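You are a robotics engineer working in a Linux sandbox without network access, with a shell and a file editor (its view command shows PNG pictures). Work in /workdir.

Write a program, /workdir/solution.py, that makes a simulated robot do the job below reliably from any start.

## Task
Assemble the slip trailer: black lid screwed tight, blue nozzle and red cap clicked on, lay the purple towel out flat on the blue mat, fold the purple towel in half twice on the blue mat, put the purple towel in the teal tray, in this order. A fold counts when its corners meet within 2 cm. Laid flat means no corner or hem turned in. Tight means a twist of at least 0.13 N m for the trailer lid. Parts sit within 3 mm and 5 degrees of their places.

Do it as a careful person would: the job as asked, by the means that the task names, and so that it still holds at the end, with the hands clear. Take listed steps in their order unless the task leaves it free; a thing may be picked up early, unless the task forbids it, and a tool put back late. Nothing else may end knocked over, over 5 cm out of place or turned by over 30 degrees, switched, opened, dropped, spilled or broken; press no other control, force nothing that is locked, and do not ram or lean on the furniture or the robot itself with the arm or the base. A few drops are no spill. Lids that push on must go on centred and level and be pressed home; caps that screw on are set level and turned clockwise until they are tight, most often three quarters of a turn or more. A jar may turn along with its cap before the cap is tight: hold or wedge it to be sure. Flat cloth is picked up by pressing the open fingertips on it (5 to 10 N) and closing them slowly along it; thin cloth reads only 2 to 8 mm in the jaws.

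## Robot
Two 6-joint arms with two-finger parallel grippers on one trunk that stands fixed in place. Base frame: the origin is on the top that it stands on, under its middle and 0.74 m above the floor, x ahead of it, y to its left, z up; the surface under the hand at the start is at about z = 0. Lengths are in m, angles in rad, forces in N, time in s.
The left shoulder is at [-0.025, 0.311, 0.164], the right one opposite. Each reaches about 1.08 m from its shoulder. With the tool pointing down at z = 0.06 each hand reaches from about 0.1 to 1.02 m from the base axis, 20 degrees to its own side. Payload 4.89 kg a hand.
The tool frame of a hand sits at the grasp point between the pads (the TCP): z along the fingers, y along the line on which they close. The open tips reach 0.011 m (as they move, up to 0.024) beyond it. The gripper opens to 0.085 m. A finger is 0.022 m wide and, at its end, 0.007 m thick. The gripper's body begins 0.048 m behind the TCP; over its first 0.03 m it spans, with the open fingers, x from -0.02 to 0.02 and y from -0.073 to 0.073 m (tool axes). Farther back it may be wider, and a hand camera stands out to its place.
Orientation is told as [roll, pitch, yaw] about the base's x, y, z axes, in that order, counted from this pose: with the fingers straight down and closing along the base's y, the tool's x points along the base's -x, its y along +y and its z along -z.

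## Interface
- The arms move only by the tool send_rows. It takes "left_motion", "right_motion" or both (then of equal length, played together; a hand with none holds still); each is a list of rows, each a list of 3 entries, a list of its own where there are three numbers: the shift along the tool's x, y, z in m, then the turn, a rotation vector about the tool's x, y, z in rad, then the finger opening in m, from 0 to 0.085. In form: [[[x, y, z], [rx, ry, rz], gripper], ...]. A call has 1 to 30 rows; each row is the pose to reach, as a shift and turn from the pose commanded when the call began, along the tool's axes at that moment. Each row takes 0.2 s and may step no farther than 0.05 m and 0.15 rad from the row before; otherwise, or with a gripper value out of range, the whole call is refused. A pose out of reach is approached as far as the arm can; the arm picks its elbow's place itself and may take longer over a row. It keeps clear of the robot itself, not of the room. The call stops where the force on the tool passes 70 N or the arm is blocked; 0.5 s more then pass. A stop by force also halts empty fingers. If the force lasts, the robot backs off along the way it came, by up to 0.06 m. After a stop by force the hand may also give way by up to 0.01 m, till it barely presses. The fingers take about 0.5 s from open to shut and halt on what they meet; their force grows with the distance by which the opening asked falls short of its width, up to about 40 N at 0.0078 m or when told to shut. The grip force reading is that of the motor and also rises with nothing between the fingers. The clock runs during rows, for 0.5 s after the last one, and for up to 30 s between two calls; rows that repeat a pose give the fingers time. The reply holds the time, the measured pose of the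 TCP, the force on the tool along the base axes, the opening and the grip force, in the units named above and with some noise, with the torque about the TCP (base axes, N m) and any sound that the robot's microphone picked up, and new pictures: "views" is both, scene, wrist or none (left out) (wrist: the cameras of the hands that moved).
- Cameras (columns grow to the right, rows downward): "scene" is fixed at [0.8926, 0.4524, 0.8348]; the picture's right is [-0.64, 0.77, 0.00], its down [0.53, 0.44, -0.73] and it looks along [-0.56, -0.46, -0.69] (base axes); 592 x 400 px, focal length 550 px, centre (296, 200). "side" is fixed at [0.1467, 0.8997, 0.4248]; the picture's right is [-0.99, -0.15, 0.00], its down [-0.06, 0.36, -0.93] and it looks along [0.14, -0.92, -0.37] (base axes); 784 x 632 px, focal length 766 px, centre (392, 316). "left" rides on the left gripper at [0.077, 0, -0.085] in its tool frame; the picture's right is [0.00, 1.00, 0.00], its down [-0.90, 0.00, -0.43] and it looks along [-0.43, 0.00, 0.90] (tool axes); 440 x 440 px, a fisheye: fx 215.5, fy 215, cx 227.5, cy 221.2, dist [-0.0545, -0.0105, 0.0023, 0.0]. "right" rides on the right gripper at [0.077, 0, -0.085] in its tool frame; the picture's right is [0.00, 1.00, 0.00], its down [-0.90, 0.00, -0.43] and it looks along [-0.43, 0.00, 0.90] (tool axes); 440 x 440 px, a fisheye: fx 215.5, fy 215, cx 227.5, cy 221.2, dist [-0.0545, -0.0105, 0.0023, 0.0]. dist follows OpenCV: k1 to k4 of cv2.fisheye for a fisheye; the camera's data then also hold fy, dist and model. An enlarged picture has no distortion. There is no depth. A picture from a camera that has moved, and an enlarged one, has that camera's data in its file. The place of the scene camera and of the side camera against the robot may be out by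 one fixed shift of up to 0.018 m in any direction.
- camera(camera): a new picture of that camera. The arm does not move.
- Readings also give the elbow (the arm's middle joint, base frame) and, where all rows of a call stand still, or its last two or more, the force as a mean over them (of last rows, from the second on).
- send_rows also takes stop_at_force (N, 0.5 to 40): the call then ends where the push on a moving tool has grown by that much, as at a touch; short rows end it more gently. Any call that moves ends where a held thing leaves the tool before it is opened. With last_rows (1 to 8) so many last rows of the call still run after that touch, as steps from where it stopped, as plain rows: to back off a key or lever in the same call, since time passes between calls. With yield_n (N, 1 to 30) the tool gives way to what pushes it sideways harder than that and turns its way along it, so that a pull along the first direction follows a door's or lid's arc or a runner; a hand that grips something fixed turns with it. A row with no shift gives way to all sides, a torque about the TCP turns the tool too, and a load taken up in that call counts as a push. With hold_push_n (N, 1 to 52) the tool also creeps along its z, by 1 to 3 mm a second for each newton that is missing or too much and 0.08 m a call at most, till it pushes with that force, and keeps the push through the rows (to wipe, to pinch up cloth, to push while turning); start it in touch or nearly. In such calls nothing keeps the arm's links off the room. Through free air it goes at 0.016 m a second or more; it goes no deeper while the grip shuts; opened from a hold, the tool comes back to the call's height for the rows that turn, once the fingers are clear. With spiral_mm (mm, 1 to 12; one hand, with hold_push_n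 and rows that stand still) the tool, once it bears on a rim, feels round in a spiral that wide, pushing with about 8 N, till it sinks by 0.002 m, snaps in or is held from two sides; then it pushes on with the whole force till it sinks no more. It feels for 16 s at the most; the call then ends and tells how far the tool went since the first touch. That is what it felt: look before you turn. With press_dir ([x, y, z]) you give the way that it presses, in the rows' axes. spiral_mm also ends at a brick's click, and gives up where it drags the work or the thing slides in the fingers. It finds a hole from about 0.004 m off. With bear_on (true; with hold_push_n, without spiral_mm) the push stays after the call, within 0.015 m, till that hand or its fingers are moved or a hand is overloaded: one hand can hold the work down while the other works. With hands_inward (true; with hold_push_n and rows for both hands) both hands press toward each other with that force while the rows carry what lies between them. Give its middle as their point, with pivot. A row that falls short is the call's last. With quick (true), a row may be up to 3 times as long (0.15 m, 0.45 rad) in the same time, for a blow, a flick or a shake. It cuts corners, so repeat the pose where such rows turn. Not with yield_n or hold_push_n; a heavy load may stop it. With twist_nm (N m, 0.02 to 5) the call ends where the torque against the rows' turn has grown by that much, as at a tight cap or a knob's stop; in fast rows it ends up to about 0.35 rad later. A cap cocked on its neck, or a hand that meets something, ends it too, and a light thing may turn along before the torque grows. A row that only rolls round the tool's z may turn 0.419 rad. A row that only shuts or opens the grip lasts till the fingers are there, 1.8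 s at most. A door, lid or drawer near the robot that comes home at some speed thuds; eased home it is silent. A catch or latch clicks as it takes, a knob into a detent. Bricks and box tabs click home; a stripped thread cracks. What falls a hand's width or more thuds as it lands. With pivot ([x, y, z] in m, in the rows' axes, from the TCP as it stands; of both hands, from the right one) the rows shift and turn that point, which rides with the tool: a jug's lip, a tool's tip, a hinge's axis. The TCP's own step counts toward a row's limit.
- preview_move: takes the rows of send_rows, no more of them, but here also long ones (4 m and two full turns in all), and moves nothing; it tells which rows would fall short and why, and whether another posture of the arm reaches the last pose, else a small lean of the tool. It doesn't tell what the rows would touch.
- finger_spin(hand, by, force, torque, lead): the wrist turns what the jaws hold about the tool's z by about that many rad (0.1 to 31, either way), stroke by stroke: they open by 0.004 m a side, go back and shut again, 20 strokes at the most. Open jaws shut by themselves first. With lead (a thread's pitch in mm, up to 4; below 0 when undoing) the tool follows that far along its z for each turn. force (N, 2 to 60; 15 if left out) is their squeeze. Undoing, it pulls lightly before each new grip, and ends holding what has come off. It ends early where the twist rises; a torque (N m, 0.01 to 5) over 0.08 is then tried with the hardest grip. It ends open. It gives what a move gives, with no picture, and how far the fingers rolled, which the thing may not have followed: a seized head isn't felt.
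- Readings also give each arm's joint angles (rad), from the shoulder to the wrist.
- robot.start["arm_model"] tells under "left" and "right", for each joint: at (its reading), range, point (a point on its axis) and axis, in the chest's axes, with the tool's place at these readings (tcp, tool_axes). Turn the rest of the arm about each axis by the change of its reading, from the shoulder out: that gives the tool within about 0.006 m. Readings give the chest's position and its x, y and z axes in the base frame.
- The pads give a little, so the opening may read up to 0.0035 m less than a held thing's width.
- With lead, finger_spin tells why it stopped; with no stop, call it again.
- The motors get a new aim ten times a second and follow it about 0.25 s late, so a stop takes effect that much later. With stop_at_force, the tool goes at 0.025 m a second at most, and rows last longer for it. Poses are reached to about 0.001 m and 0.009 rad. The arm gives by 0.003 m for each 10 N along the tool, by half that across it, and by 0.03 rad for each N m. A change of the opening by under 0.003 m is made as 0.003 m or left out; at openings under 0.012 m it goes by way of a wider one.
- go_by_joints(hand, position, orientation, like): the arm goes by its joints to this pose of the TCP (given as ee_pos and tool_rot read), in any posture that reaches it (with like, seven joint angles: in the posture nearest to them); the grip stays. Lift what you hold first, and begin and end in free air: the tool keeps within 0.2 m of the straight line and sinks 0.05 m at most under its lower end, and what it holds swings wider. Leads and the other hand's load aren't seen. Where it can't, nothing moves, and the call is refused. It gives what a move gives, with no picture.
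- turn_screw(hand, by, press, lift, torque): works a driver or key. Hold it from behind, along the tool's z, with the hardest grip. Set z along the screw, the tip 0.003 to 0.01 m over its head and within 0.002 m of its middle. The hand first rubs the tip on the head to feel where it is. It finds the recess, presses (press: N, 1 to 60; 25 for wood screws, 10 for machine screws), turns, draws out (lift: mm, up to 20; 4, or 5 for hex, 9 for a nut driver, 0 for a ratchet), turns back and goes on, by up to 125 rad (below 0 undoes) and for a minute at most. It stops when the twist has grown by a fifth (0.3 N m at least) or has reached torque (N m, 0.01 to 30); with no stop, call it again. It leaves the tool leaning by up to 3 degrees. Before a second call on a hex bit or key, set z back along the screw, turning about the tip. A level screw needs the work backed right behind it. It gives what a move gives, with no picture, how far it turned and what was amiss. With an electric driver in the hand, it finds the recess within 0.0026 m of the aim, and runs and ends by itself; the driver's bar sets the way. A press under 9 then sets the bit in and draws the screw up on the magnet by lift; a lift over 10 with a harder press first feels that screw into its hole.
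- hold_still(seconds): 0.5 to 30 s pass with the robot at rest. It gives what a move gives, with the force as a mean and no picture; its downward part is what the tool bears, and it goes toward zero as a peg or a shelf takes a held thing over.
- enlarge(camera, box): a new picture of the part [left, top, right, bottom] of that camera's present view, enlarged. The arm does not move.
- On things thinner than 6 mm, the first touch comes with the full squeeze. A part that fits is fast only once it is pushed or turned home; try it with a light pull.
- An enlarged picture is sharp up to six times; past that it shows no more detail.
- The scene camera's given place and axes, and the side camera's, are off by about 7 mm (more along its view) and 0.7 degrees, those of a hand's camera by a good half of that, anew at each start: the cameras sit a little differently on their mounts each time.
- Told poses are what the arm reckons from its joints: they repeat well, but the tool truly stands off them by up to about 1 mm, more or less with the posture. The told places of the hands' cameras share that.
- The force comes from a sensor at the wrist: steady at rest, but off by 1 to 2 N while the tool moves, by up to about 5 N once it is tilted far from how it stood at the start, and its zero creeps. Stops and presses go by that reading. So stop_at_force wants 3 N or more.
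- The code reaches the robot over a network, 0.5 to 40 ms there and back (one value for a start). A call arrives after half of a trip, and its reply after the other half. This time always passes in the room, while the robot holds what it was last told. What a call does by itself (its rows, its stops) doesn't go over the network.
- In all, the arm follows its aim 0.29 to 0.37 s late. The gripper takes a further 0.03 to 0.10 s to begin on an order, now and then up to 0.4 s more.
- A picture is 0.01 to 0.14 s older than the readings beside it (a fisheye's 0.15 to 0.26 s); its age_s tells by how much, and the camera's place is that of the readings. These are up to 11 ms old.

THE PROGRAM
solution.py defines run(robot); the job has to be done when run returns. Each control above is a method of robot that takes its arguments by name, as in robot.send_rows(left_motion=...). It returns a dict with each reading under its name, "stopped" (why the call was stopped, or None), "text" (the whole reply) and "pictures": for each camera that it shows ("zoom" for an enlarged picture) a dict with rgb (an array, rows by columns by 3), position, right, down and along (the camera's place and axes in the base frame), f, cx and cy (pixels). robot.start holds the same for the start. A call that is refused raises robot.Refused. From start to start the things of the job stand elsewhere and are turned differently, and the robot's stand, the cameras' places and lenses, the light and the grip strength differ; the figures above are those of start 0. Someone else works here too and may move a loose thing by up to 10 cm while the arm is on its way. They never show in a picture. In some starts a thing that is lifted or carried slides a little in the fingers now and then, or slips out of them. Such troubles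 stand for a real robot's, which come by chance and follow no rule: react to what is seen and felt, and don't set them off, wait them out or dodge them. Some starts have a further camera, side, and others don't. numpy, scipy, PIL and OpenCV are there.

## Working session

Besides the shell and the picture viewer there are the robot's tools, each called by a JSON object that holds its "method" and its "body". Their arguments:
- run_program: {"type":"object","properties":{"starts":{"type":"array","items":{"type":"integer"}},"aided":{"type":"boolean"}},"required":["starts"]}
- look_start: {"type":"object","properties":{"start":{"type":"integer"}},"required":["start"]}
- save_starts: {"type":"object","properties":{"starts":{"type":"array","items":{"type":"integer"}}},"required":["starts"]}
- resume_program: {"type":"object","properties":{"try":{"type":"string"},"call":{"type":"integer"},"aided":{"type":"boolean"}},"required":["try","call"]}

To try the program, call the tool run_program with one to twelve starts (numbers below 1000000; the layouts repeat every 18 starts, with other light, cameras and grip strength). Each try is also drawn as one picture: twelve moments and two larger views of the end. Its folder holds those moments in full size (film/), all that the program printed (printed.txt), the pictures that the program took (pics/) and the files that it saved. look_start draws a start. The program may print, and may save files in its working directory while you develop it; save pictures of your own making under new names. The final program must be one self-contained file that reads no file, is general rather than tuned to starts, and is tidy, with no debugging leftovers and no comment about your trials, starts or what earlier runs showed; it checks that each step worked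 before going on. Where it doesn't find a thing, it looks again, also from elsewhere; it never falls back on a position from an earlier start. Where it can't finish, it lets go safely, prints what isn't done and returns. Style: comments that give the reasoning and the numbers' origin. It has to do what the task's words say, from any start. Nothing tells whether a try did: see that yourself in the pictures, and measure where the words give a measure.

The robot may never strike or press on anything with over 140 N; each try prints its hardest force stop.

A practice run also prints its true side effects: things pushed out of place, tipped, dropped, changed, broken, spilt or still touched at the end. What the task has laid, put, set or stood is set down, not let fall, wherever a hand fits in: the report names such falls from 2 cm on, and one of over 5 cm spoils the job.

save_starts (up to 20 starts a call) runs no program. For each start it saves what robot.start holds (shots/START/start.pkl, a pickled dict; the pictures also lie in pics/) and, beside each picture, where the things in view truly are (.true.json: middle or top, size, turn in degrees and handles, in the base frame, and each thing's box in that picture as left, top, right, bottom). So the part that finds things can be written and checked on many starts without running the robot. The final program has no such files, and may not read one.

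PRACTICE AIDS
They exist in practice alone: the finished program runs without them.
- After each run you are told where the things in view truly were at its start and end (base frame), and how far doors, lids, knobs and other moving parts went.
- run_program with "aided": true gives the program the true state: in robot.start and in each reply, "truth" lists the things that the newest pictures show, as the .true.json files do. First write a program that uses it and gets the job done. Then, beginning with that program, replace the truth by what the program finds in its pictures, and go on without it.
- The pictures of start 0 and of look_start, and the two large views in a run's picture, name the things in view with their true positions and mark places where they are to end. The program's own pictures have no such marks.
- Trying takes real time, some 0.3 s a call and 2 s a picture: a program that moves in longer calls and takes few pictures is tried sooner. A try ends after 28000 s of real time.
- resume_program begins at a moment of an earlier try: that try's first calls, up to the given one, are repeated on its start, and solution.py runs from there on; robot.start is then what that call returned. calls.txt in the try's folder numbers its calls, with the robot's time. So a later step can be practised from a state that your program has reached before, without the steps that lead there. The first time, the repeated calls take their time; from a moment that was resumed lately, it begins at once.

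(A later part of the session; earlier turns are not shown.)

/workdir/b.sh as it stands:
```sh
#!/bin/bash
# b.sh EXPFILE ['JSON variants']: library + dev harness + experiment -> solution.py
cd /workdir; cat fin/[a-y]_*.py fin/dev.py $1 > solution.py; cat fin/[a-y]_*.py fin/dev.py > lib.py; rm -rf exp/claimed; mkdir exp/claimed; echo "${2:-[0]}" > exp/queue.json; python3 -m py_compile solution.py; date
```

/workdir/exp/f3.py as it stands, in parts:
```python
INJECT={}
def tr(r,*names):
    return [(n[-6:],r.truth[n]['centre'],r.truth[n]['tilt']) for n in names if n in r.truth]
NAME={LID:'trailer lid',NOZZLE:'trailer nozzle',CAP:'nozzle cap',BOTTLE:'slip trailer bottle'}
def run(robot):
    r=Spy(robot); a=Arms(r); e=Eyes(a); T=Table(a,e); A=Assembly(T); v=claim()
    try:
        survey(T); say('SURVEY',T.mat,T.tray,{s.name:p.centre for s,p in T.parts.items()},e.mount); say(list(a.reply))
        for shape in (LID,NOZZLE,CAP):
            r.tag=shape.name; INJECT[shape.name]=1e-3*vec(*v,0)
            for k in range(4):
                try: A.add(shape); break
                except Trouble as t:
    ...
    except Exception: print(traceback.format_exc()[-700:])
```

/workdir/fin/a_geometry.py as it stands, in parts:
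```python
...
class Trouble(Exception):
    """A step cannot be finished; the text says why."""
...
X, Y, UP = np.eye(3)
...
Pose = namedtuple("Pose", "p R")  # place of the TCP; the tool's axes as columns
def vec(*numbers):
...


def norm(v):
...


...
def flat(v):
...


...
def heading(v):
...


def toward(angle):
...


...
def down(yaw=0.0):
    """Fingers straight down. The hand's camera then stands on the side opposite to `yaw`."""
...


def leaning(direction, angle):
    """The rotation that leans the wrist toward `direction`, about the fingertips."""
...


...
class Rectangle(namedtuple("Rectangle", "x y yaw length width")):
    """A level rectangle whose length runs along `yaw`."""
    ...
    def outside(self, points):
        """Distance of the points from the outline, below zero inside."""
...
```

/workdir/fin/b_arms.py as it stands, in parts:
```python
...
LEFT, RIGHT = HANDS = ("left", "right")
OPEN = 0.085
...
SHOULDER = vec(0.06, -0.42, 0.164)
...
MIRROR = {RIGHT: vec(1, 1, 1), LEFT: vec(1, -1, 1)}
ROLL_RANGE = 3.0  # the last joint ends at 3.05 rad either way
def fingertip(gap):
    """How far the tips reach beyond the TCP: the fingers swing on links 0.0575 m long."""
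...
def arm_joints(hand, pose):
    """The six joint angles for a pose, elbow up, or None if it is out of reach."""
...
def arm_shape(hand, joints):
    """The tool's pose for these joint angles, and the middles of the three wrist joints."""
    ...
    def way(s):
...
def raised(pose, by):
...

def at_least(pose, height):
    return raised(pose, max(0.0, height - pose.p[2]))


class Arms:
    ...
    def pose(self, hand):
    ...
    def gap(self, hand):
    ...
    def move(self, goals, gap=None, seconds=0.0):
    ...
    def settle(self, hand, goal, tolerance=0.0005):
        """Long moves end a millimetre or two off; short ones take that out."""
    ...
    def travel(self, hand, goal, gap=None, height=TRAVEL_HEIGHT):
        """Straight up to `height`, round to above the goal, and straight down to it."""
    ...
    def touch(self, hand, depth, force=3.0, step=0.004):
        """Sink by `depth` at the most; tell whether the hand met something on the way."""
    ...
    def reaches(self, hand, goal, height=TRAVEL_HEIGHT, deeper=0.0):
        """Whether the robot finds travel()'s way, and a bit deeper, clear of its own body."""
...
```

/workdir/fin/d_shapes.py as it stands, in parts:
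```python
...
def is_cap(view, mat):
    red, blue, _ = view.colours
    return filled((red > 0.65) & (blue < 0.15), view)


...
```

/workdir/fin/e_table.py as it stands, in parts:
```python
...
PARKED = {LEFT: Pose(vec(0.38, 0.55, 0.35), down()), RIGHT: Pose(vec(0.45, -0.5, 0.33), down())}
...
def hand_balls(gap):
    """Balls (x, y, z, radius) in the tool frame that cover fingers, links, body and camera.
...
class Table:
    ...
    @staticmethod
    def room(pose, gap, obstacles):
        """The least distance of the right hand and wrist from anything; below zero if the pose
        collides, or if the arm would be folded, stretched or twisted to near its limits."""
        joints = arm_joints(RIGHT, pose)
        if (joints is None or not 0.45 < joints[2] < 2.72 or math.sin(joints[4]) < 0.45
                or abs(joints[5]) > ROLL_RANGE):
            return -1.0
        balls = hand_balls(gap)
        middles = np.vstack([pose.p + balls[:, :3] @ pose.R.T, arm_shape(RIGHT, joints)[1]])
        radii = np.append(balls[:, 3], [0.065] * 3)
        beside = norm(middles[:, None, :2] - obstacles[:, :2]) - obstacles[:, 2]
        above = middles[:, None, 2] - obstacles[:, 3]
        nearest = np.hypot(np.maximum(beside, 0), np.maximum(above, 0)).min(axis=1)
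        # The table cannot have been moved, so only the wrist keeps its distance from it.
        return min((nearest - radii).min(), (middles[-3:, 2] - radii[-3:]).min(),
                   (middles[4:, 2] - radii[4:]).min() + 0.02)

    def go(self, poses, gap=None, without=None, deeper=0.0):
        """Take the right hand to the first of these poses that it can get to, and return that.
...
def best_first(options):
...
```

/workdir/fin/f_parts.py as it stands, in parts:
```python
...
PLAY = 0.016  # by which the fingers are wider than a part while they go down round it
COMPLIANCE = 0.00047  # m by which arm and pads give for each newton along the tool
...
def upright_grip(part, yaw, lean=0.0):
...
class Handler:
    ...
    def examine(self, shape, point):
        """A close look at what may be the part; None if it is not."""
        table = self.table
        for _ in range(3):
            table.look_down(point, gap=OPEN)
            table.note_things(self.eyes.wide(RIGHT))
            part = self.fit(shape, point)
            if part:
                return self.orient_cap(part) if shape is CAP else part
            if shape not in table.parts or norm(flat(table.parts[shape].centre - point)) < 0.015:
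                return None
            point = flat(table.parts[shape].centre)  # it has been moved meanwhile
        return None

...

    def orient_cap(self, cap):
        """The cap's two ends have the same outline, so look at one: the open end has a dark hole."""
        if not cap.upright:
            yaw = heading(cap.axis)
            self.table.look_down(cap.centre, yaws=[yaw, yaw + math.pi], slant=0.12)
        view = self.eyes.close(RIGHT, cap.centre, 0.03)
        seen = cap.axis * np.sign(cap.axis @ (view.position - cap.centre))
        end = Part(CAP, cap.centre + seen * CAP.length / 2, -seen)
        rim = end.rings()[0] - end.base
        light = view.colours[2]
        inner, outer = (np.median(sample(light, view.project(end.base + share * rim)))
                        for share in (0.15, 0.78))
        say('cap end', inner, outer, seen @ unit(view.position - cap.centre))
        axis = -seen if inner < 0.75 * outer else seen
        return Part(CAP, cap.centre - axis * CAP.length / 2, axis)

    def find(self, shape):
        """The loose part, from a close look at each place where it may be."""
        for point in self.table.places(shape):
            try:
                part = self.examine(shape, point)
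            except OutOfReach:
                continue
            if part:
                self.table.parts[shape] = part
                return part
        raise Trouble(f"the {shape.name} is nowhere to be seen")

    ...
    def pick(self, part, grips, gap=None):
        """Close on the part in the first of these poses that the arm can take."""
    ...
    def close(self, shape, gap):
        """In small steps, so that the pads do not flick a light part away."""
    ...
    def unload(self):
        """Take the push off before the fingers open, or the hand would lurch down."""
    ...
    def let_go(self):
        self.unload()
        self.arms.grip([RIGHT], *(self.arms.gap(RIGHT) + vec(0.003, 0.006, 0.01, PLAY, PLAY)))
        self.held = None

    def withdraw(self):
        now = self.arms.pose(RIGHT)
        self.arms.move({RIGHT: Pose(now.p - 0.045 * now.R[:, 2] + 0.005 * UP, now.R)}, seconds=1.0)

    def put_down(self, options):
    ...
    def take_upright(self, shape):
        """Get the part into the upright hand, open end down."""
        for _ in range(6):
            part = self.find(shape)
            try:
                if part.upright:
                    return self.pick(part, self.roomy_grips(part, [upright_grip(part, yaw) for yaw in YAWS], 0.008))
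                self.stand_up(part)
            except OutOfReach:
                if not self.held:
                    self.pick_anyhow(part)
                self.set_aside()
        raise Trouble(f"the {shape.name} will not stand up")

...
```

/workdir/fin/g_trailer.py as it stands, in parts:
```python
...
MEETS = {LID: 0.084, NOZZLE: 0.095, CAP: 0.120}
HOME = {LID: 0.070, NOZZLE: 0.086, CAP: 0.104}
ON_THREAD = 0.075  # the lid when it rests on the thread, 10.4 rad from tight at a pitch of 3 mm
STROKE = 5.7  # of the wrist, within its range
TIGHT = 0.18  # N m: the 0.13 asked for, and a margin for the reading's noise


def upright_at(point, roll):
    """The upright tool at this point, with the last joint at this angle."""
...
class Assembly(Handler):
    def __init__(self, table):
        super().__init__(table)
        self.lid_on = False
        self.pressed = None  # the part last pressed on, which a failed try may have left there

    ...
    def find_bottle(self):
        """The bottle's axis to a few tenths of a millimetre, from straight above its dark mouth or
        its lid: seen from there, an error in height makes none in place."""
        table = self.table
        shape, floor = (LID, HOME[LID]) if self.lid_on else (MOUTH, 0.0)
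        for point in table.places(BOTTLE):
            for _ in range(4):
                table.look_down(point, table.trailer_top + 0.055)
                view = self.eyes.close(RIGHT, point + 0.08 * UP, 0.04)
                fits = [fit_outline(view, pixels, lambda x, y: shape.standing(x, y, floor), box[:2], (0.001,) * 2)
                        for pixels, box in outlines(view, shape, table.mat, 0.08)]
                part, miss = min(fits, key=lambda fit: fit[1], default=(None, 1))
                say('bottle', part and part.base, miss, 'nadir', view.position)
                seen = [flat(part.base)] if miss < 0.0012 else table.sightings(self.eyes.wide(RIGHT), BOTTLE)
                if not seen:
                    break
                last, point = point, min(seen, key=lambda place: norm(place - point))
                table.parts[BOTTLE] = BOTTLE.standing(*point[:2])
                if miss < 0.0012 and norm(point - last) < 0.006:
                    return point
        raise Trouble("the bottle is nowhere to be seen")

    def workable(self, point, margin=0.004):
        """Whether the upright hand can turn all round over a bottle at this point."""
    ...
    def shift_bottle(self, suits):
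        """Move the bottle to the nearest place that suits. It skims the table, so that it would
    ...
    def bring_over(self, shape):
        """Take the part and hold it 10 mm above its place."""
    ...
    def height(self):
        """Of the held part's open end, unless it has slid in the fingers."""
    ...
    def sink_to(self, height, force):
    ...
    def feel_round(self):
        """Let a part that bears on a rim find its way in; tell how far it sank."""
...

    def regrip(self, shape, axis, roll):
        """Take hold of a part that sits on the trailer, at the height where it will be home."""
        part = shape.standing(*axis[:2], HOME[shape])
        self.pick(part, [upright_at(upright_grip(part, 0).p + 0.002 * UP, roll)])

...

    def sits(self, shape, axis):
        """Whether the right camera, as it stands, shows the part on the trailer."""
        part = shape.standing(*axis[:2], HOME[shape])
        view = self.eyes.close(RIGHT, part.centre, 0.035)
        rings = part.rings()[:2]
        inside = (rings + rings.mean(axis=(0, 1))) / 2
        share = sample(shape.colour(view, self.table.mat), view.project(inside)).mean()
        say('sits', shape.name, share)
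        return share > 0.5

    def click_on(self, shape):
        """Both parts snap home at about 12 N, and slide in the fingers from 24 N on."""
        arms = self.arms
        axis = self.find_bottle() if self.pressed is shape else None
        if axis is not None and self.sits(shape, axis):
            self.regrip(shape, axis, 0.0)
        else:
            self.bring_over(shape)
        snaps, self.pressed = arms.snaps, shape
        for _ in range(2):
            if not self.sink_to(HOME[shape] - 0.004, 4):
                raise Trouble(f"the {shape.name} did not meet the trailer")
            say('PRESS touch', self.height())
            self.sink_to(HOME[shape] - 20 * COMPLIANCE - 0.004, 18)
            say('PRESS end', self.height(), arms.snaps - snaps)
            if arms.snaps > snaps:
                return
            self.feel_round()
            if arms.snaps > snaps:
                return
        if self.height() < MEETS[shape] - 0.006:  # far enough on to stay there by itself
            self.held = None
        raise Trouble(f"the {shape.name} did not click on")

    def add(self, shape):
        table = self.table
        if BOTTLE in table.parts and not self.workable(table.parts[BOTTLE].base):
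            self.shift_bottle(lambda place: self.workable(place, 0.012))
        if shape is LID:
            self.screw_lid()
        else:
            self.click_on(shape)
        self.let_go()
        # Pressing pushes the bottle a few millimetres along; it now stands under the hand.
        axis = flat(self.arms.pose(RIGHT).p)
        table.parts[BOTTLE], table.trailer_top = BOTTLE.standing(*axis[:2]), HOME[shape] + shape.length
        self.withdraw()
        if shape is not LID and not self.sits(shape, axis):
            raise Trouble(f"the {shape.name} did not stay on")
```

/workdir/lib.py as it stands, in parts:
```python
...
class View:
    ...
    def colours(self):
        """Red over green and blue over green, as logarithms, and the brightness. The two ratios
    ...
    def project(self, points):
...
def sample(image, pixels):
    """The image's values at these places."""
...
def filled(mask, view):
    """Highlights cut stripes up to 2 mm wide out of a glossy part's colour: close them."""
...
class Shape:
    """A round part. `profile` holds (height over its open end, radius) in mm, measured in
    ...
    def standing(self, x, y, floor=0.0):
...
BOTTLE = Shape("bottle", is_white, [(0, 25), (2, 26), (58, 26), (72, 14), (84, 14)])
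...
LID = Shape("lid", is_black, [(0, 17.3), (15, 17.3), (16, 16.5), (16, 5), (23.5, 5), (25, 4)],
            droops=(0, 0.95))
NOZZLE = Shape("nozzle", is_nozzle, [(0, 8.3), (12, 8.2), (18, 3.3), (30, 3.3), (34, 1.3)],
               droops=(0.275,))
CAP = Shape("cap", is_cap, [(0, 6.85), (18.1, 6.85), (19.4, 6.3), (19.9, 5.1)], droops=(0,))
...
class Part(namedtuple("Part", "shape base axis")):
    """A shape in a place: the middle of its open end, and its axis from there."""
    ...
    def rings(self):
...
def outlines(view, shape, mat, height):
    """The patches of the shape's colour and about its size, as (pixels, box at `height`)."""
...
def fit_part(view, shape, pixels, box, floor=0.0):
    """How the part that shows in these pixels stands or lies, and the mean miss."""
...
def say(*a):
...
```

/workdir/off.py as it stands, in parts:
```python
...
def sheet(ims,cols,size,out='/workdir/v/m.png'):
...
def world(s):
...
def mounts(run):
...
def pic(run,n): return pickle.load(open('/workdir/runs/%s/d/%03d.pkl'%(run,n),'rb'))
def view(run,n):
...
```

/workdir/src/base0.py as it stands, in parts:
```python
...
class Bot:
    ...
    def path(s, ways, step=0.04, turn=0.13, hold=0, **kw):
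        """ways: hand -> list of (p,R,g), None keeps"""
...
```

View /workdir/v/m.png

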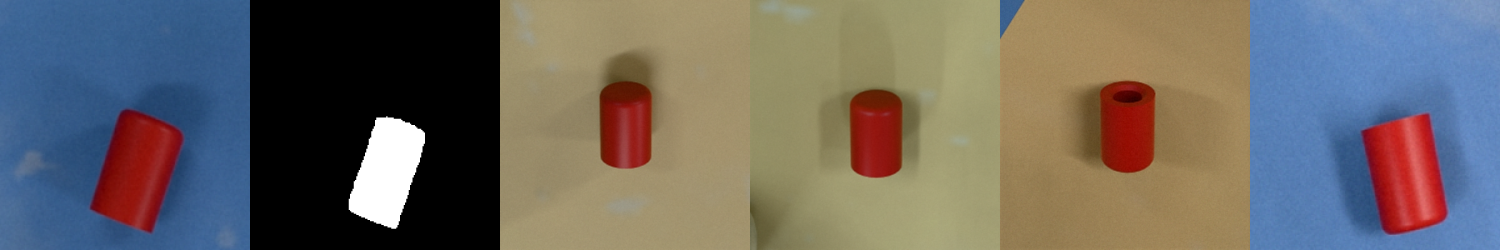

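```bash
cd /workdir && cat > /tmp/t1.py <<'E'
from off import *
import os
from multiprocessing import Pool
runs=[os.path.basename(r) for r in sorted(glob.glob('runs/04[12]_*'))]
def work(run):
    out=[]; m=mounts(run); lines=open('runs/%s/log.txt'%run).read().split('\n'); last=None
    l=[l for l in lines if l.startswith('SURVEY')][0]; M=Rectangle(*[float(x) for x in re.findall(r'float64\(([^)]*)\)',l)[:5]])
    for a,b in zip(lines,lines[1:]):
        if b.startswith('fit cap'):
            v=view(run,int(a.split()[0])); res=[]
            for lo,k in ((0.65,None),(0.55,0.5),(0.45,0.55)):
                CAP.colour=(lambda v,_:filled((v.colours[0]>lo)&(v.colours[1]<(k*v.colours[0] if k else .15)),v))
                f=sorted([fit_part(v,CAP,*o)[0] for o in outlines(v,CAP,M,0.01)],key=lambda f:f[1]); res.append(round(f[0][1]*1e3,2) if f else None)
                if f and lo==0.55: last=f[0][0]
            out.append('%s %s'%(run[4:],res))
        if b.startswith('cap end') and last:
            v=view(run,int(a.split()[0])); cap=last
            seen=cap.axis*np.sign(cap.axis@(v.position-cap.centre)); end=Part(CAP,cap.centre+seen*CAP.length/2,-seen); rim=end.rings()[0]-end.base
            L=sample(v.colours[2],v.project(end.base+np.linspace(0,.75,12)[:,None,None]*rim))
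            out.append('   end %s  p10/p85 %.2f'%(b[8:24],np.percentile(L,10)/np.percentile(L,85)))
    return ' | '.join(out)
if __name__=='__main__':
    for o in Pool(6).map(work,runs): print(o)
E
PYTHONPATH=$PYTHONPATH:/workdir python3 /tmp/t1.py; nproc
```

```text
start0 [np.float64(0.16), np.float64(0.13), np.float64(0.1)] |    end 70.64903 119.522  p10/p85 0.53 | start0 [np.float64(0.19), np.float64(0.1), np.float64(0.09)] |    end 180.5596 179.361  p10/p85 0.98
start14 [np.float64(0.12), np.float64(0.07), np.float64(0.07)] | start14 [np.float64(0.12), np.float64(0.08), np.float64(0.09)] | start14 [np.float64(0.12), np.float64(0.08), np.float64(0.08)]

start13 [np.float64(0.1), np.float64(0.08), np.float64(0.09)] |    end 91.81348 118.023  p10/p85 0.53 | start13 [np.float64(0.85), np.float64(0.16), np.float64(0.13)]
start14 [np.float64(0.13), np.float64(0.07), np.float64(0.07)] |    end 110.91606 117.83  p10/p85 0.92 | start14 [np.float64(0.57), np.float64(0.14), np.float64(0.12)] |    end 79.85594 89.9432  p10/p85 0.83 | start14 [np.float64(0.21), np.float64(0.07), np.float64(0.07)] |    end 190.36864 188.78  p10/p85 0.98 | start14 [np.float64(0.59), np.float64(0.1), np.float64(0.1)] |    end 83.96877 88.4769  p10/p85 0.65 | start14 [np.float64(0.08), np.float64(0.09), np.float64(0.11)] |    end 21.463203 186.65  p10/p85 0.13 | start14 [np.float64(0.49), np.float64(0.12), np.float64(0.1)] |    end 103.15195 105.85  p10/p85 0.84 | start14 [np.float64(0.19), np.float64(0.1), np.float64(0.07)] |    end 179.99553 178.15  p10/p85 0.98
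start15 [np.float64(0.11), np.float64(0.09), np.float64(0.09)] |    end 110.533325 141.3  p10/p85 0.83 | start15 [np.float64(0.18), np.float64(0.08), np.float64(0.09)] |    end 189.80795 188.83  p10/p85 0.98
start2 [np.float64(0.1), np.float64(0.11), np.float64(0.14)] |    end 96.899826 121.61  p10/p85 0.74 | start2 [np.float64(0.08), np.float64(0.1), np.float64(0.12)] |    end 153.38475 153.28  p10/p85 0.98
start22 [np.float64(0.13), np.float64(0.11), np.float64(0.08)] |    end 91.32767 99.4306  p10/p85 0.93 | start22 [np.float64(0.3), np.float64(0.12), np.float64(0.11)] |    end 148.30469 149.07  p10/p85 0.98
start27 [np.float64(0.12), np.float64(0.09), np.float64(0.09)] |    end 135.8575 146.176  p10/p85 0.92 | start27 [np.float64(0.14), np.float64(0.06), np.float64(0.07)] |    end 180.53078 179.84  p10/p85 0.97
start34 [np.float64(0.11), np.float64(0.09), np.float64(0.06)] |    end 97.22873 107.354  p10/p85 0.86 | start34 [np.float64(0.27), np.float64(0.24), np.float64(0.2)] |    end 79.82887 86.9525  p10/p85 0.90 | start34 [np.float64(0.1), np.float64(0.08), np.float64(0.07)] |    end 131.52267 131.70  p10/p85 0.98
start5 [np.float64(0.16), np.float64(0.13), np.float64(0.11)] |    end 93.598404 90.830  p10/p85 0.92 | start5 [np.float64(0.8), np.float64(0.19), np.float64(0.19)]
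2
```

```bash
cd /workdir && sed -i 's/return filled((red > 0.65) & (blue < 0.15), view)/return filled((red > 0.45) \& (blue < 0.55 * red), view)/' fin/d_shapes.py && ./b.sh exp/f3.py && python3 - <<'E'
from off import *
import os
runs=[os.path.basename(r) for r in sorted(glob.glob('runs/04[12]_*'))]; ims=[]
for run in runs:
    lines=open('runs/%s/log.txt'%run).read().split('\n')
    for a,b in zip(lines,lines[1:]):
        if b.startswith('fit cap'):
            n=[float(x) for x in re.findall(r'-?\d\.\d*',b)[:6]]; c,ax=vec(*n[:3]),vec(*n[3:])
        if b.startswith('cap end') and ax[2]<.5:
            v=view(run,int(a.split()[0]))
            seen=ax*np.sign(ax@(v.position-c)); end=Part(CAP,c+seen*CAP.length/2,-seen); rim=end.rings()[0]-end.base
            P=v.project(end.base+np.linspace(0,.85,18)[:,None,None]*rim); L=sample(v.colours[2],P)
            im=v.rgb.copy(); u,w=v.project(end.base).astype(int)
            for q in P[-1][::3]: cv2.circle(im,tuple(q.round().astype(int)),0,(0,255,0),-1)
            im=cv2.resize(im[w-50:w+50,u-50:u+50],(200,200)); cv2.putText(im,'%.2f %.2f'%(np.percentile(L[:11],15)/np.median(L[13:]),np.percentile(L[:11],15)/np.percentile(L[13:],25)),(5,20),0,.6,(255,255,255),2); ims.append(im)
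sheet(ims,7,200)
E
```

```text
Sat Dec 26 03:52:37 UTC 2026
```

View /workdir/v/m.png

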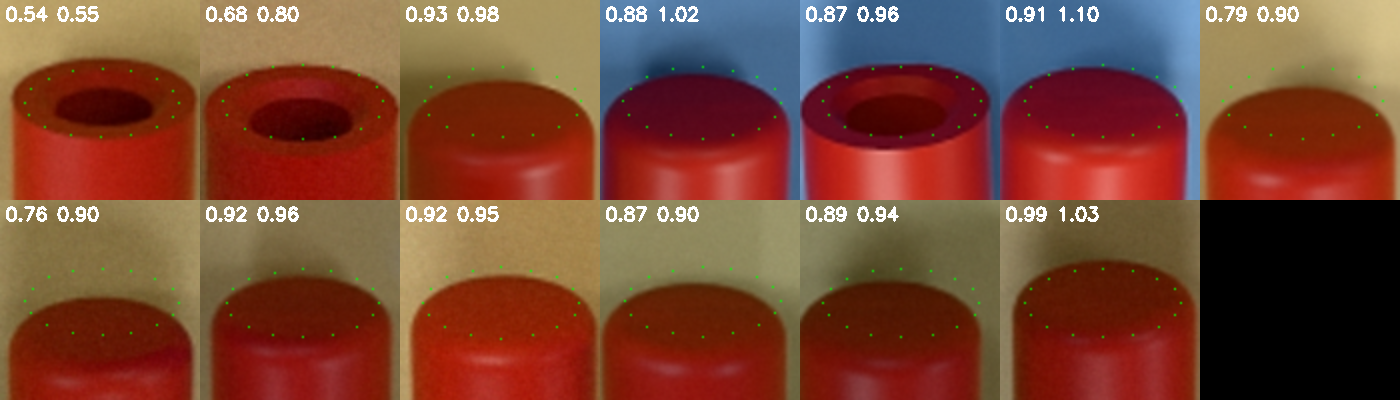

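```bash
cd /workdir && python3 - <<'E'
from off import *
import os
runs=[os.path.basename(r) for r in sorted(glob.glob('runs/04[12]_*'))]
for run in runs:
    lines=open('runs/%s/log.txt'%run).read().split('\n')
    l=[l for l in lines if l.startswith('SURVEY')][0]; M=Rectangle(*[float(x) for x in re.findall(r'float64\(([^)]*)\)',l)[:5]])
    for a,b in zip(lines,lines[1:]):
        if b.startswith('fit cap'):
            n=int(a.split()[0]); v=view(run,n); t=pic(run,n)['truth']['nozzle cap']
            if t['tilt'] not in range(80,100): continue
            o=outlines(v,CAP,M,0.01)[0]; F=fit_part(v,CAP,*o); p=F[0][0]
            other=min(m for q,m in F if q.axis@p.axis<-.5)
            # corner measure
            px=o[0].astype(float); res=[]
            for sg in (1,-1):
                q=Part(CAP,p.centre-sg*p.axis*CAP.length/2,sg*p.axis)
                sharp=Part(Shape('',None,[(0,6.85),(19.9,6.85)]),q.base,q.axis); d=sharp.outside(v,px); dq=q.outside(v,px)
                near=(dq-d)>0.0002
                res.append(round(float(1e3*(np.median(d)-d[near].mean())),2))
            print(run,n,'axis',round(math.degrees(heading(p.axis))),'truth yaw',t['yaw'],'miss %.3f other %.3f'%(F[0][1]*1e3,other*1e3),res,'off nadir %.3f'%norm(flat(v.position-p.centre)))
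E
```

```text
041_start0 202 axis 59 truth yaw 59.0 miss 0.097 other 0.134 [0.38, -0.01] off nadir 0.000
041_start14 243 axis 71 truth yaw 71.0 miss 0.074 other 0.130 [0.39, -0.01] off nadir 0.001
041_start14 252 axis 71 truth yaw 71.0 miss 0.087 other 0.139 [0.33, -0.02] off nadir 0.001
041_start14 269 axis 71 truth yaw 71.0 miss 0.083 other 0.131 [0.36, 0.0] off nadir 0.002
042_start13 153 axis -148 truth yaw -148.0 miss 0.095 other 0.136 [0.36, 0.01] off nadir 0.001
042_start13 180 axis -107 truth yaw -17.0 miss 0.130 other 0.161 [0.37, 0.01] off nadir 0.005
042_start14 180 axis 71 truth yaw 71.0 miss 0.072 other 0.118 [0.33, -0.03] off nadir 0.001
042_start14 205 axis 70 truth yaw -19.0 miss 0.117 other 0.164 [0.33, -0.08] off nadir 0.002
042_start14 254 axis -20 truth yaw 69.0 miss 0.103 other 0.139 [0.35, 0.02] off nadir 0.002
042_start14 302 axis 120 truth yaw -150.0 miss 0.100 other 0.154 [0.43, -0.05] off nadir 0.007
042_start15 172 axis 119 truth yaw 119.0 miss 0.092 other 0.141 [0.35, 0.01] off nadir 0.001
042_start2 169 axis 136 truth yaw 136.0 miss 0.140 other 0.181 [0.32, -0.0] off nadir 0.001
042_start22 136 axis 65 truth yaw 64.0 miss 0.081 other 0.115 [0.33, -0.0] off nadir 0.000
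042_start27 145 axis 177 truth yaw 177.0 miss 0.095 other 0.135 [0.36, 0.03] off nadir 0.001
042_start34 162 axis -83 truth yaw -83.0 miss 0.062 other 0.117 [0.4, 0.01] off nadir 0.001
042_start34 183 axis -162 truth yaw -72.0 miss 0.205 other 0.254 [0.59, -0.03] off nadir 0.056
042_start5 157 axis 161 truth yaw 161.0 miss 0.111 other 0.149 [0.38, 0.02] off nadir 0.001
042_start5 181 axis 160 truth yaw 70.0 miss 0.189 other 0.212 [0.37, -0.01] off nadir 0.001
```

```bash
cd /workdir && python3 - <<'E'
s=open('fin/f_parts.py').read()
a=s.index('    def orient_cap'); b=s.index('    def find(self')
s=s[:a]+'''    def orient_cap(self, cap):
        """A standing cap has the same outline either way up, but its open end shows a dark hole."""
        view = self.eyes.close(RIGHT, cap.centre, 0.03, wait=False)
        top = Part(CAP, cap.base + CAP.length * UP, -UP)
        rim = top.rings()[0] - top.base
        inner, outer = (np.median(sample(view.colours[2], view.project(top.base + share * rim)))
                        for share in (0.15, 0.78))
        return top if inner < 0.6 * outer else cap

'''+s[b:]
s=s.replace("return self.orient_cap(part) if shape is CAP else part","return self.orient_cap(part) if shape is CAP and part.upright else part")
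s=s.replace('''        self.arms.grip([RIGHT], *(self.arms.gap(RIGHT) + vec(0.003, 0.006, 0.01, PLAY, PLAY)))
''','''        gaps = self.arms.gap(RIGHT) + vec(0.003, 0.006, 0.01, PLAY, PLAY)
        self.arms.grip([RIGHT], *np.minimum(gaps, OPEN))
''')
s=s.replace('''    def withdraw(self):
        now = self.arms.pose(RIGHT)
        self.arms.move({RIGHT: Pose(now.p - 0.045 * now.R[:, 2] + 0.005 * UP, now.R)}, seconds=1.0)
''','''    def withdraw(self):
        self.arms.move({RIGHT: raised(backed(self.arms.pose(RIGHT), 0.045), 0.005)}, seconds=1.0)
''')
open('fin/f_parts.py','w').write(s)

s=open('fin/b_arms.py').read()
s=s.replace('''def at_least(pose, height):''','''def backed(pose, by):
    return Pose(pose.p - by * pose.R[:, 2], pose.R)


def at_least(pose, height):''')
open('fin/b_arms.py','w').write(s)

s=open('fin/e_table.py').read()
s=s.replace('''    def room(pose, gap, obstacles):
        """The least distance of the right hand and wrist''','''    def room(pose, gap, obstacles, hand=RIGHT):
        """The least distance of a hand and its wrist''').replace("joints = arm_joints(RIGHT, pose)\n        if (joints","joints = arm_joints(hand, pose)\n        if (joints").replace("arm_shape(RIGHT, joints)[1]])","arm_shape(hand, joints)[1]])")
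open('fin/e_table.py','w').write(s)

s=open('fin/g_trailer.py').read()
a=s.index('    def regrip(self'); b=s.index('    def sits(self')
s=s[:a]+'''    def roll_to(self, angle, **options):
        return self.arms.roll(RIGHT, angle - arm_joints(RIGHT, self.arms.pose(RIGHT))[5], **options)

    def start_lid(self):
        """Set the lid on the neck. Where it goes straight on, give it the first stroke too."""
        self.bring_over(LID)
        if not self.sink_to(ON_THREAD - 0.006, 4):
            raise Trouble("the lid did not meet the bottle's neck")
        say('LID touch', self.height())
        if self.height() > (MEETS[LID] + ON_THREAD) / 2 and self.feel_round() > 0.005:
            # It is on the neck, but may sit off the tool's axis. Turning would drag the bottle.
            self.lid_on = True
            self.let_go()
            return self.withdraw()
        before = self.height()
        stopped = self.roll_to(STROKE / 2, step=0.25, hold_push_n=LID_PUSH, twist_nm=TIGHT)
        say('LID sank', before - self.height(), stopped)
        # On the thread a stroke draws it down by 2.7 mm; on the rim, or cocked, it stays up.
        if stopped or before - self.height() < 0.0014:
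            self.roll_to(-STROKE / 2, step=0.25, hold_push_n=5)
            self.unload()
            raise Trouble("the lid did not take the thread")
        self.lid_on = True

    def new_grip(self, roll):
        """Open, turn the wrist to this angle, and take hold of the lid again."""
        held = self.held
        self.let_go()
        self.roll_to(roll)
        self.close(LID, self.arms.opening[RIGHT] - 0.006)
        self.held = held

    def bottle_grips(self, lid_grip):
        """Poses in which the left hand can hold the bottle's body, each with the angle of the right
        wrist at which the two hands stand side by side, their cameras out of the way."""
        table, axis, options = self.table, flat(lid_grip), []
        obstacles = table.obstacles(BOTTLE)
        for aside in np.arange(-1.4, 1.41, 0.1):
            side = heading(SHOULDER * MIRROR[LEFT] - axis) + aside
            R = leaning(toward(side), HOLD_LEAN) @ down(side + math.pi)
            grip = backed(Pose(axis + 0.04 * UP, R), 0.008)
            room = min(table.room(backed(grip, by), OPEN, obstacles, LEFT) for by in (0, 0.05, 0.12))
            roll = arm_joints(RIGHT, Pose(lid_grip, down(side)))[5]
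            if room > 0.003 and abs(roll) + HELD_STROKE / 2 < ROLL_RANGE:
                options.append((abs(aside) - 50 * min(room, 0.02), (grip, roll)))
        return best_first(options)

    def tighten(self):
        """On the table the bottle turns along from about 0.05 N m on, so the left hand holds it."""
        arms = self.arms
        options = self.bottle_grips(arms.pose(RIGHT).p)
        for grip, roll in options[:6]:
            self.new_grip(roll - HELD_STROKE / 2)
            if arms.reaches(LEFT, backed(grip, 0.12)):
                break
        else:
            raise Trouble("the left hand cannot get at the bottle")
        arms.travel(LEFT, backed(grip, 0.12), OPEN)
        try:
            arms.move({LEFT: grip}, seconds=2.0)
            arms.settle(LEFT, grip, 0.001)
            arms.grip([LEFT], 0.07, 0.062, 0.056, 0.052, 0.048, 0.045, 0.045)
            if arms.gap(LEFT) < 0.048:
                raise Trouble("the left hand missed the bottle")
            for _ in range(12):  # enough for the whole thread, had the bottle turned along
                stopped = self.roll_to(roll + HELD_STROKE / 2, step=0.05, twist_nm=TIGHT)
                say('LID twist', arms.reply["right_torque"], arms.reply["left_torque"], stopped)
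                if stopped and "torque" in stopped:
                    return self.let_go()
                self.new_grip(roll - HELD_STROKE / 2)
            raise Trouble("the lid did not come tight")
        finally:
            arms.grip([LEFT], 0.056, 0.07, OPEN, OPEN)
            arms.move({LEFT: backed(arms.pose(LEFT), 0.12)}, seconds=1.5)
            arms.travel(LEFT, PARKED[LEFT])

    def screw_lid(self):
        if not self.lid_on:
            self.start_lid()
        self.table.trailer_top = ON_THREAD + LID.length
        if not self.held:
            lid = LID.standing(*self.find_bottle()[:2], ON_THREAD)
            self.pick(lid, [upright_at(upright_grip(lid, 0).p, -STROKE / 2)])
            self.roll_to(STROKE / 2, step=0.25, hold_push_n=LID_PUSH, twist_nm=TIGHT)
        self.new_grip(-STROKE / 2)
        self.roll_to(STROKE / 2, step=0.25, hold_push_n=LID_PUSH, twist_nm=TIGHT)
        say('LID down', self.height())
        self.tighten()

'''+s[b:]
a=s.index('    def click_on(self'); b=s.index('    def add(self')
s=s[:a]+'''    def push_on(self, shape):
        """Push the held part on. It snaps home at about 12 N."""
        arms = self.arms
        snaps = arms.snaps
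        for _ in range(3):
            if not self.sink_to(HOME[shape] - 0.004, 4):
                raise Trouble(f"the {shape.name} did not meet the trailer")
            say('PRESS touch', self.height())
            self.sink_to(HOME[shape] - 0.004 - SNAP_PUSH * COMPLIANCE, SNAP_PUSH)
            say('PRESS end', self.height(), arms.snaps - snaps)
            if arms.snaps > snaps or self.height() < MEETS[shape] - 0.006:
                break
            self.feel_round()
        else:
            raise Trouble(f"the {shape.name} does not find its seat")
        self.let_go()
        return arms.snaps > snaps

    def press_on(self, shape, axis):
        """A weak grip lets the part slide before it snaps; a fingertip on its top cannot slide."""
        arms = self.arms
        snaps = arms.snaps
        top = upright_at(axis + (HOME[shape] + shape.length + fingertip(0)) * UP, 0.0)
        hover = self.table.go([Pose(top.p + 0.025 * UP + 0.0035 * top.R[:, 1], top.R)], 0.0)
        arms.settle(RIGHT, hover)
        arms.touch(RIGHT, 0.028, step=0.002)
        arms.touch(RIGHT, 0.02, force=30, step=0.001)
        self.unload()
        return arms.snaps > snaps

    def click_on(self, shape):
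        """Tell whether it was heard to snap."""
        if self.tried is shape:
            axis = self.find_bottle()
            if self.sits(shape, axis):
                return self.press_on(shape, axis)
        self.bring_over(shape)
        self.tried = shape
        return self.push_on(shape)

'''+s[b:]
a=s.index('    def add(self')
s=s[:a]+'''    def add(self, shape):
        table = self.table
        if BOTTLE in table.parts and not self.workable(table.parts[BOTTLE].base):
            self.shift_bottle(lambda place: self.workable(place, 0.012))
        if shape is LID:
            self.screw_lid()
        elif not self.click_on(shape):
            raise Trouble(f"the {shape.name} did not click")
        # Pressing pushes the bottle a few millimetres along; it now stands under the hand.
        axis = flat(self.arms.pose(RIGHT).p)
        table.parts[BOTTLE], table.trailer_top = BOTTLE.standing(*axis[:2]), HOME[shape] + shape.length
        self.withdraw()
        if shape is not LID and not self.sits(shape, axis):
            raise Trouble(f"the {shape.name} did not stay on")


'''
s=s.replace("self.pressed = None  # the part last pressed on, which a failed try may have left there","self.tried = None  # the part last pushed on, which a failed try may have left there")
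s=s.replace('''TIGHT = 0.18  # N m: the 0.13 asked for, and a margin for the reading's noise
''','''HELD_STROKE = 1.1  # beside the left hand, where the two stay 10 mm apart
HOLD_LEAN = 0.9  # of the left hand: its body is then under the right one's, its camera off the table
TIGHT = 0.2  # N m: the 0.13 asked for, and a margin for the reading's noise
LID_PUSH, SNAP_PUSH = 12, 17  # N. A weak grip of 24 N lets a part slide from about 18 N on.
''')
s=s.replace('''        return share > 0.5''','''        return share > 0.4''')
open('fin/g_trailer.py','w').write(s)
s=open('exp/f3.py').read().replace('range(4)','range(6)')
open('exp/f3.py','w').write(s)
E
./b.sh exp/f3.py '[[0,0]]'; python3 - <<'E'
from off import *
for s in range(18):
    T,g=world(s); A=Assembly(T); b=flat(g('slip trailer bottle'))
    if s==15: b=vec(.159,-.081,0)
    for sh,n in ((NOZZLE,'trailer nozzle'),(CAP,'nozzle cap')): T.parts[sh]=sh.standing(*g(n)[:2])
    c=flat(g('purple towel')); T.heap=np.array([c+vec(.02,-.01,0)+r*toward(a) for a in np.arange(0,6.28,.3) for r in (.05,.1)])
    O=A.bottle_grips(b+0.095*UP)
    if not O: print(s,'none'); continue
    grip,roll=O[0]
    bl=hand_balls(0.052); L=grip.p+bl[:,:3]@grip.R.T; d=[]
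    for q in np.linspace(-.55,.55,5):
        P=upright_at(b+0.095*UP,roll+q); br=hand_balls(0.051); Rr=P.p+br[:,:3]@P.R.T
        d.append((norm(L[:,None]-Rr)-bl[:,3:]-br[:,3]).min())
    print(s,len(O),'side',round(math.degrees(heading(-grip.R[:,2]))),'roll %.2f'%roll,arm_joints(LEFT,grip).round(2),'apart %.3f'%min(d))
E
```

```text
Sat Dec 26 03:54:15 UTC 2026
0 9 side 90 roll -1.32 [ 0.45  0.77  1.77  0.5   0.79 -0.91] apart 0.006
1 11 side 98 roll -1.50 [ 0.55  0.77  1.82  0.67  0.92 -0.65] apart 0.006
2 10 side 102 roll -1.58 [ 0.49  0.82  1.72  0.68  0.93 -0.63] apart 0.006
3 9 side 86 roll -1.28 [ 0.51  0.76  1.8   0.49  0.78 -0.92] apart 0.006
4 9 side 74 roll -1.13 [ 0.61  0.74  1.78  0.38  0.73 -1.07] apart 0.006
5 9 side 59 roll -0.73 [ 0.8   0.63  2.02  0.32  0.71 -1.16] apart 0.006
6 12 side 129 roll -2.24 [ 0.7   0.99  1.37  0.89  1.42 -0.12] apart 0.006
7 8 side 94 roll -1.50 [ 0.52  0.84  1.63  0.61  0.86 -0.74] apart 0.006
8 9 side 100 roll -1.44 [ 0.38  0.76  1.83  0.59  0.84 -0.78] apart 0.006
9 10 side 102 roll -1.58 [ 0.49  0.82  1.72  0.68  0.93 -0.63] apart 0.006
10 13 side 109 roll -1.86 [ 0.65  0.9   1.56  0.81  1.12 -0.4 ] apart 0.006
11 9 side 67 roll -0.78 [ 0.65  0.59  2.08  0.29  0.71 -1.19] apart 0.006
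12 8 side 74 roll -1.06 [ 0.59  0.7   1.87  0.36  0.73 -1.1 ] apart 0.006
13 12 side 108 roll -1.85 [ 0.66  0.89  1.58  0.81  1.12 -0.4 ] apart 0.006
14 8 side 71 roll -1.07 [ 0.65  0.72  1.83  0.37  0.73 -1.09] apart 0.006
15 10 side 73 roll -0.37 [ 0.71  0.48  2.56  0.46  0.77 -0.96] apart 0.006
16 9 side 88 roll -1.31 [ 0.47  0.76  1.78  0.5   0.79 -0.92] apart 0.006
17 13 side 125 roll -2.25 [ 0.76  1.    1.36  0.89  1.42 -0.12] apart 0.006
```

```bash
cd /workdir && ls && wc -l fin/*.py && cat b.sh && cat exp/f3.py
```

```text
__pycache__
b.sh
exp
fin
last.sh
layouts.py
lg.sh
lib.py
mont.py
off.py
pics
q.sh
runs
shots
solution.py
src
start0
topmap.py
v
  108 fin/a_geometry.py
  209 fin/b_arms.py
  187 fin/c_views.py
  137 fin/d_shapes.py
   35 fin/dev.py
  190 fin/e_table.py
  249 fin/f_parts.py
  267 fin/g_trailer.py
   29 fin/y_survey.py
 1411 total
#!/bin/bash
# b.sh EXPFILE ['JSON variants']: library + dev harness + experiment -> solution.py
cd /workdir; cat fin/[a-y]_*.py fin/dev.py $1 > solution.py; cat fin/[a-y]_*.py fin/dev.py > lib.py; rm -rf exp/claimed; mkdir exp/claimed; echo "${2:-[0]}" > exp/queue.json; python3 -m py_compile solution.py; date
INJECT={}
def tr(r,*names):
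    return [(n[-6:],r.truth[n]['centre'],r.truth[n]['tilt']) for n in names if n in r.truth]
NAME={LID:'trailer lid',NOZZLE:'trailer nozzle',CAP:'nozzle cap',BOTTLE:'slip trailer bottle'}
def run(robot):
    r=Spy(robot); a=Arms(r); e=Eyes(a); T=Table(a,e); A=Assembly(T); v=claim()
    try:
        survey(T); say('SURVEY',T.mat,T.tray,{s.name:p.centre for s,p in T.parts.items()},e.mount); say(list(a.reply))
        for shape in (LID,NOZZLE,CAP):
            r.tag=shape.name; INJECT[shape.name]=1e-3*vec(*v,0)
            for k in range(6):
                try: A.add(shape); break
                except Trouble as t:
                    print('TROUBLE',r.n,t); say('TROUBLE',t); INJECT.clear(); A.free_hand()
            print(shape.name,'t',a.reply['time'],r.n,tr(r,NAME[shape],NAME[BOTTLE]))
    except Exception: print(traceback.format_exc()[-700:])
```

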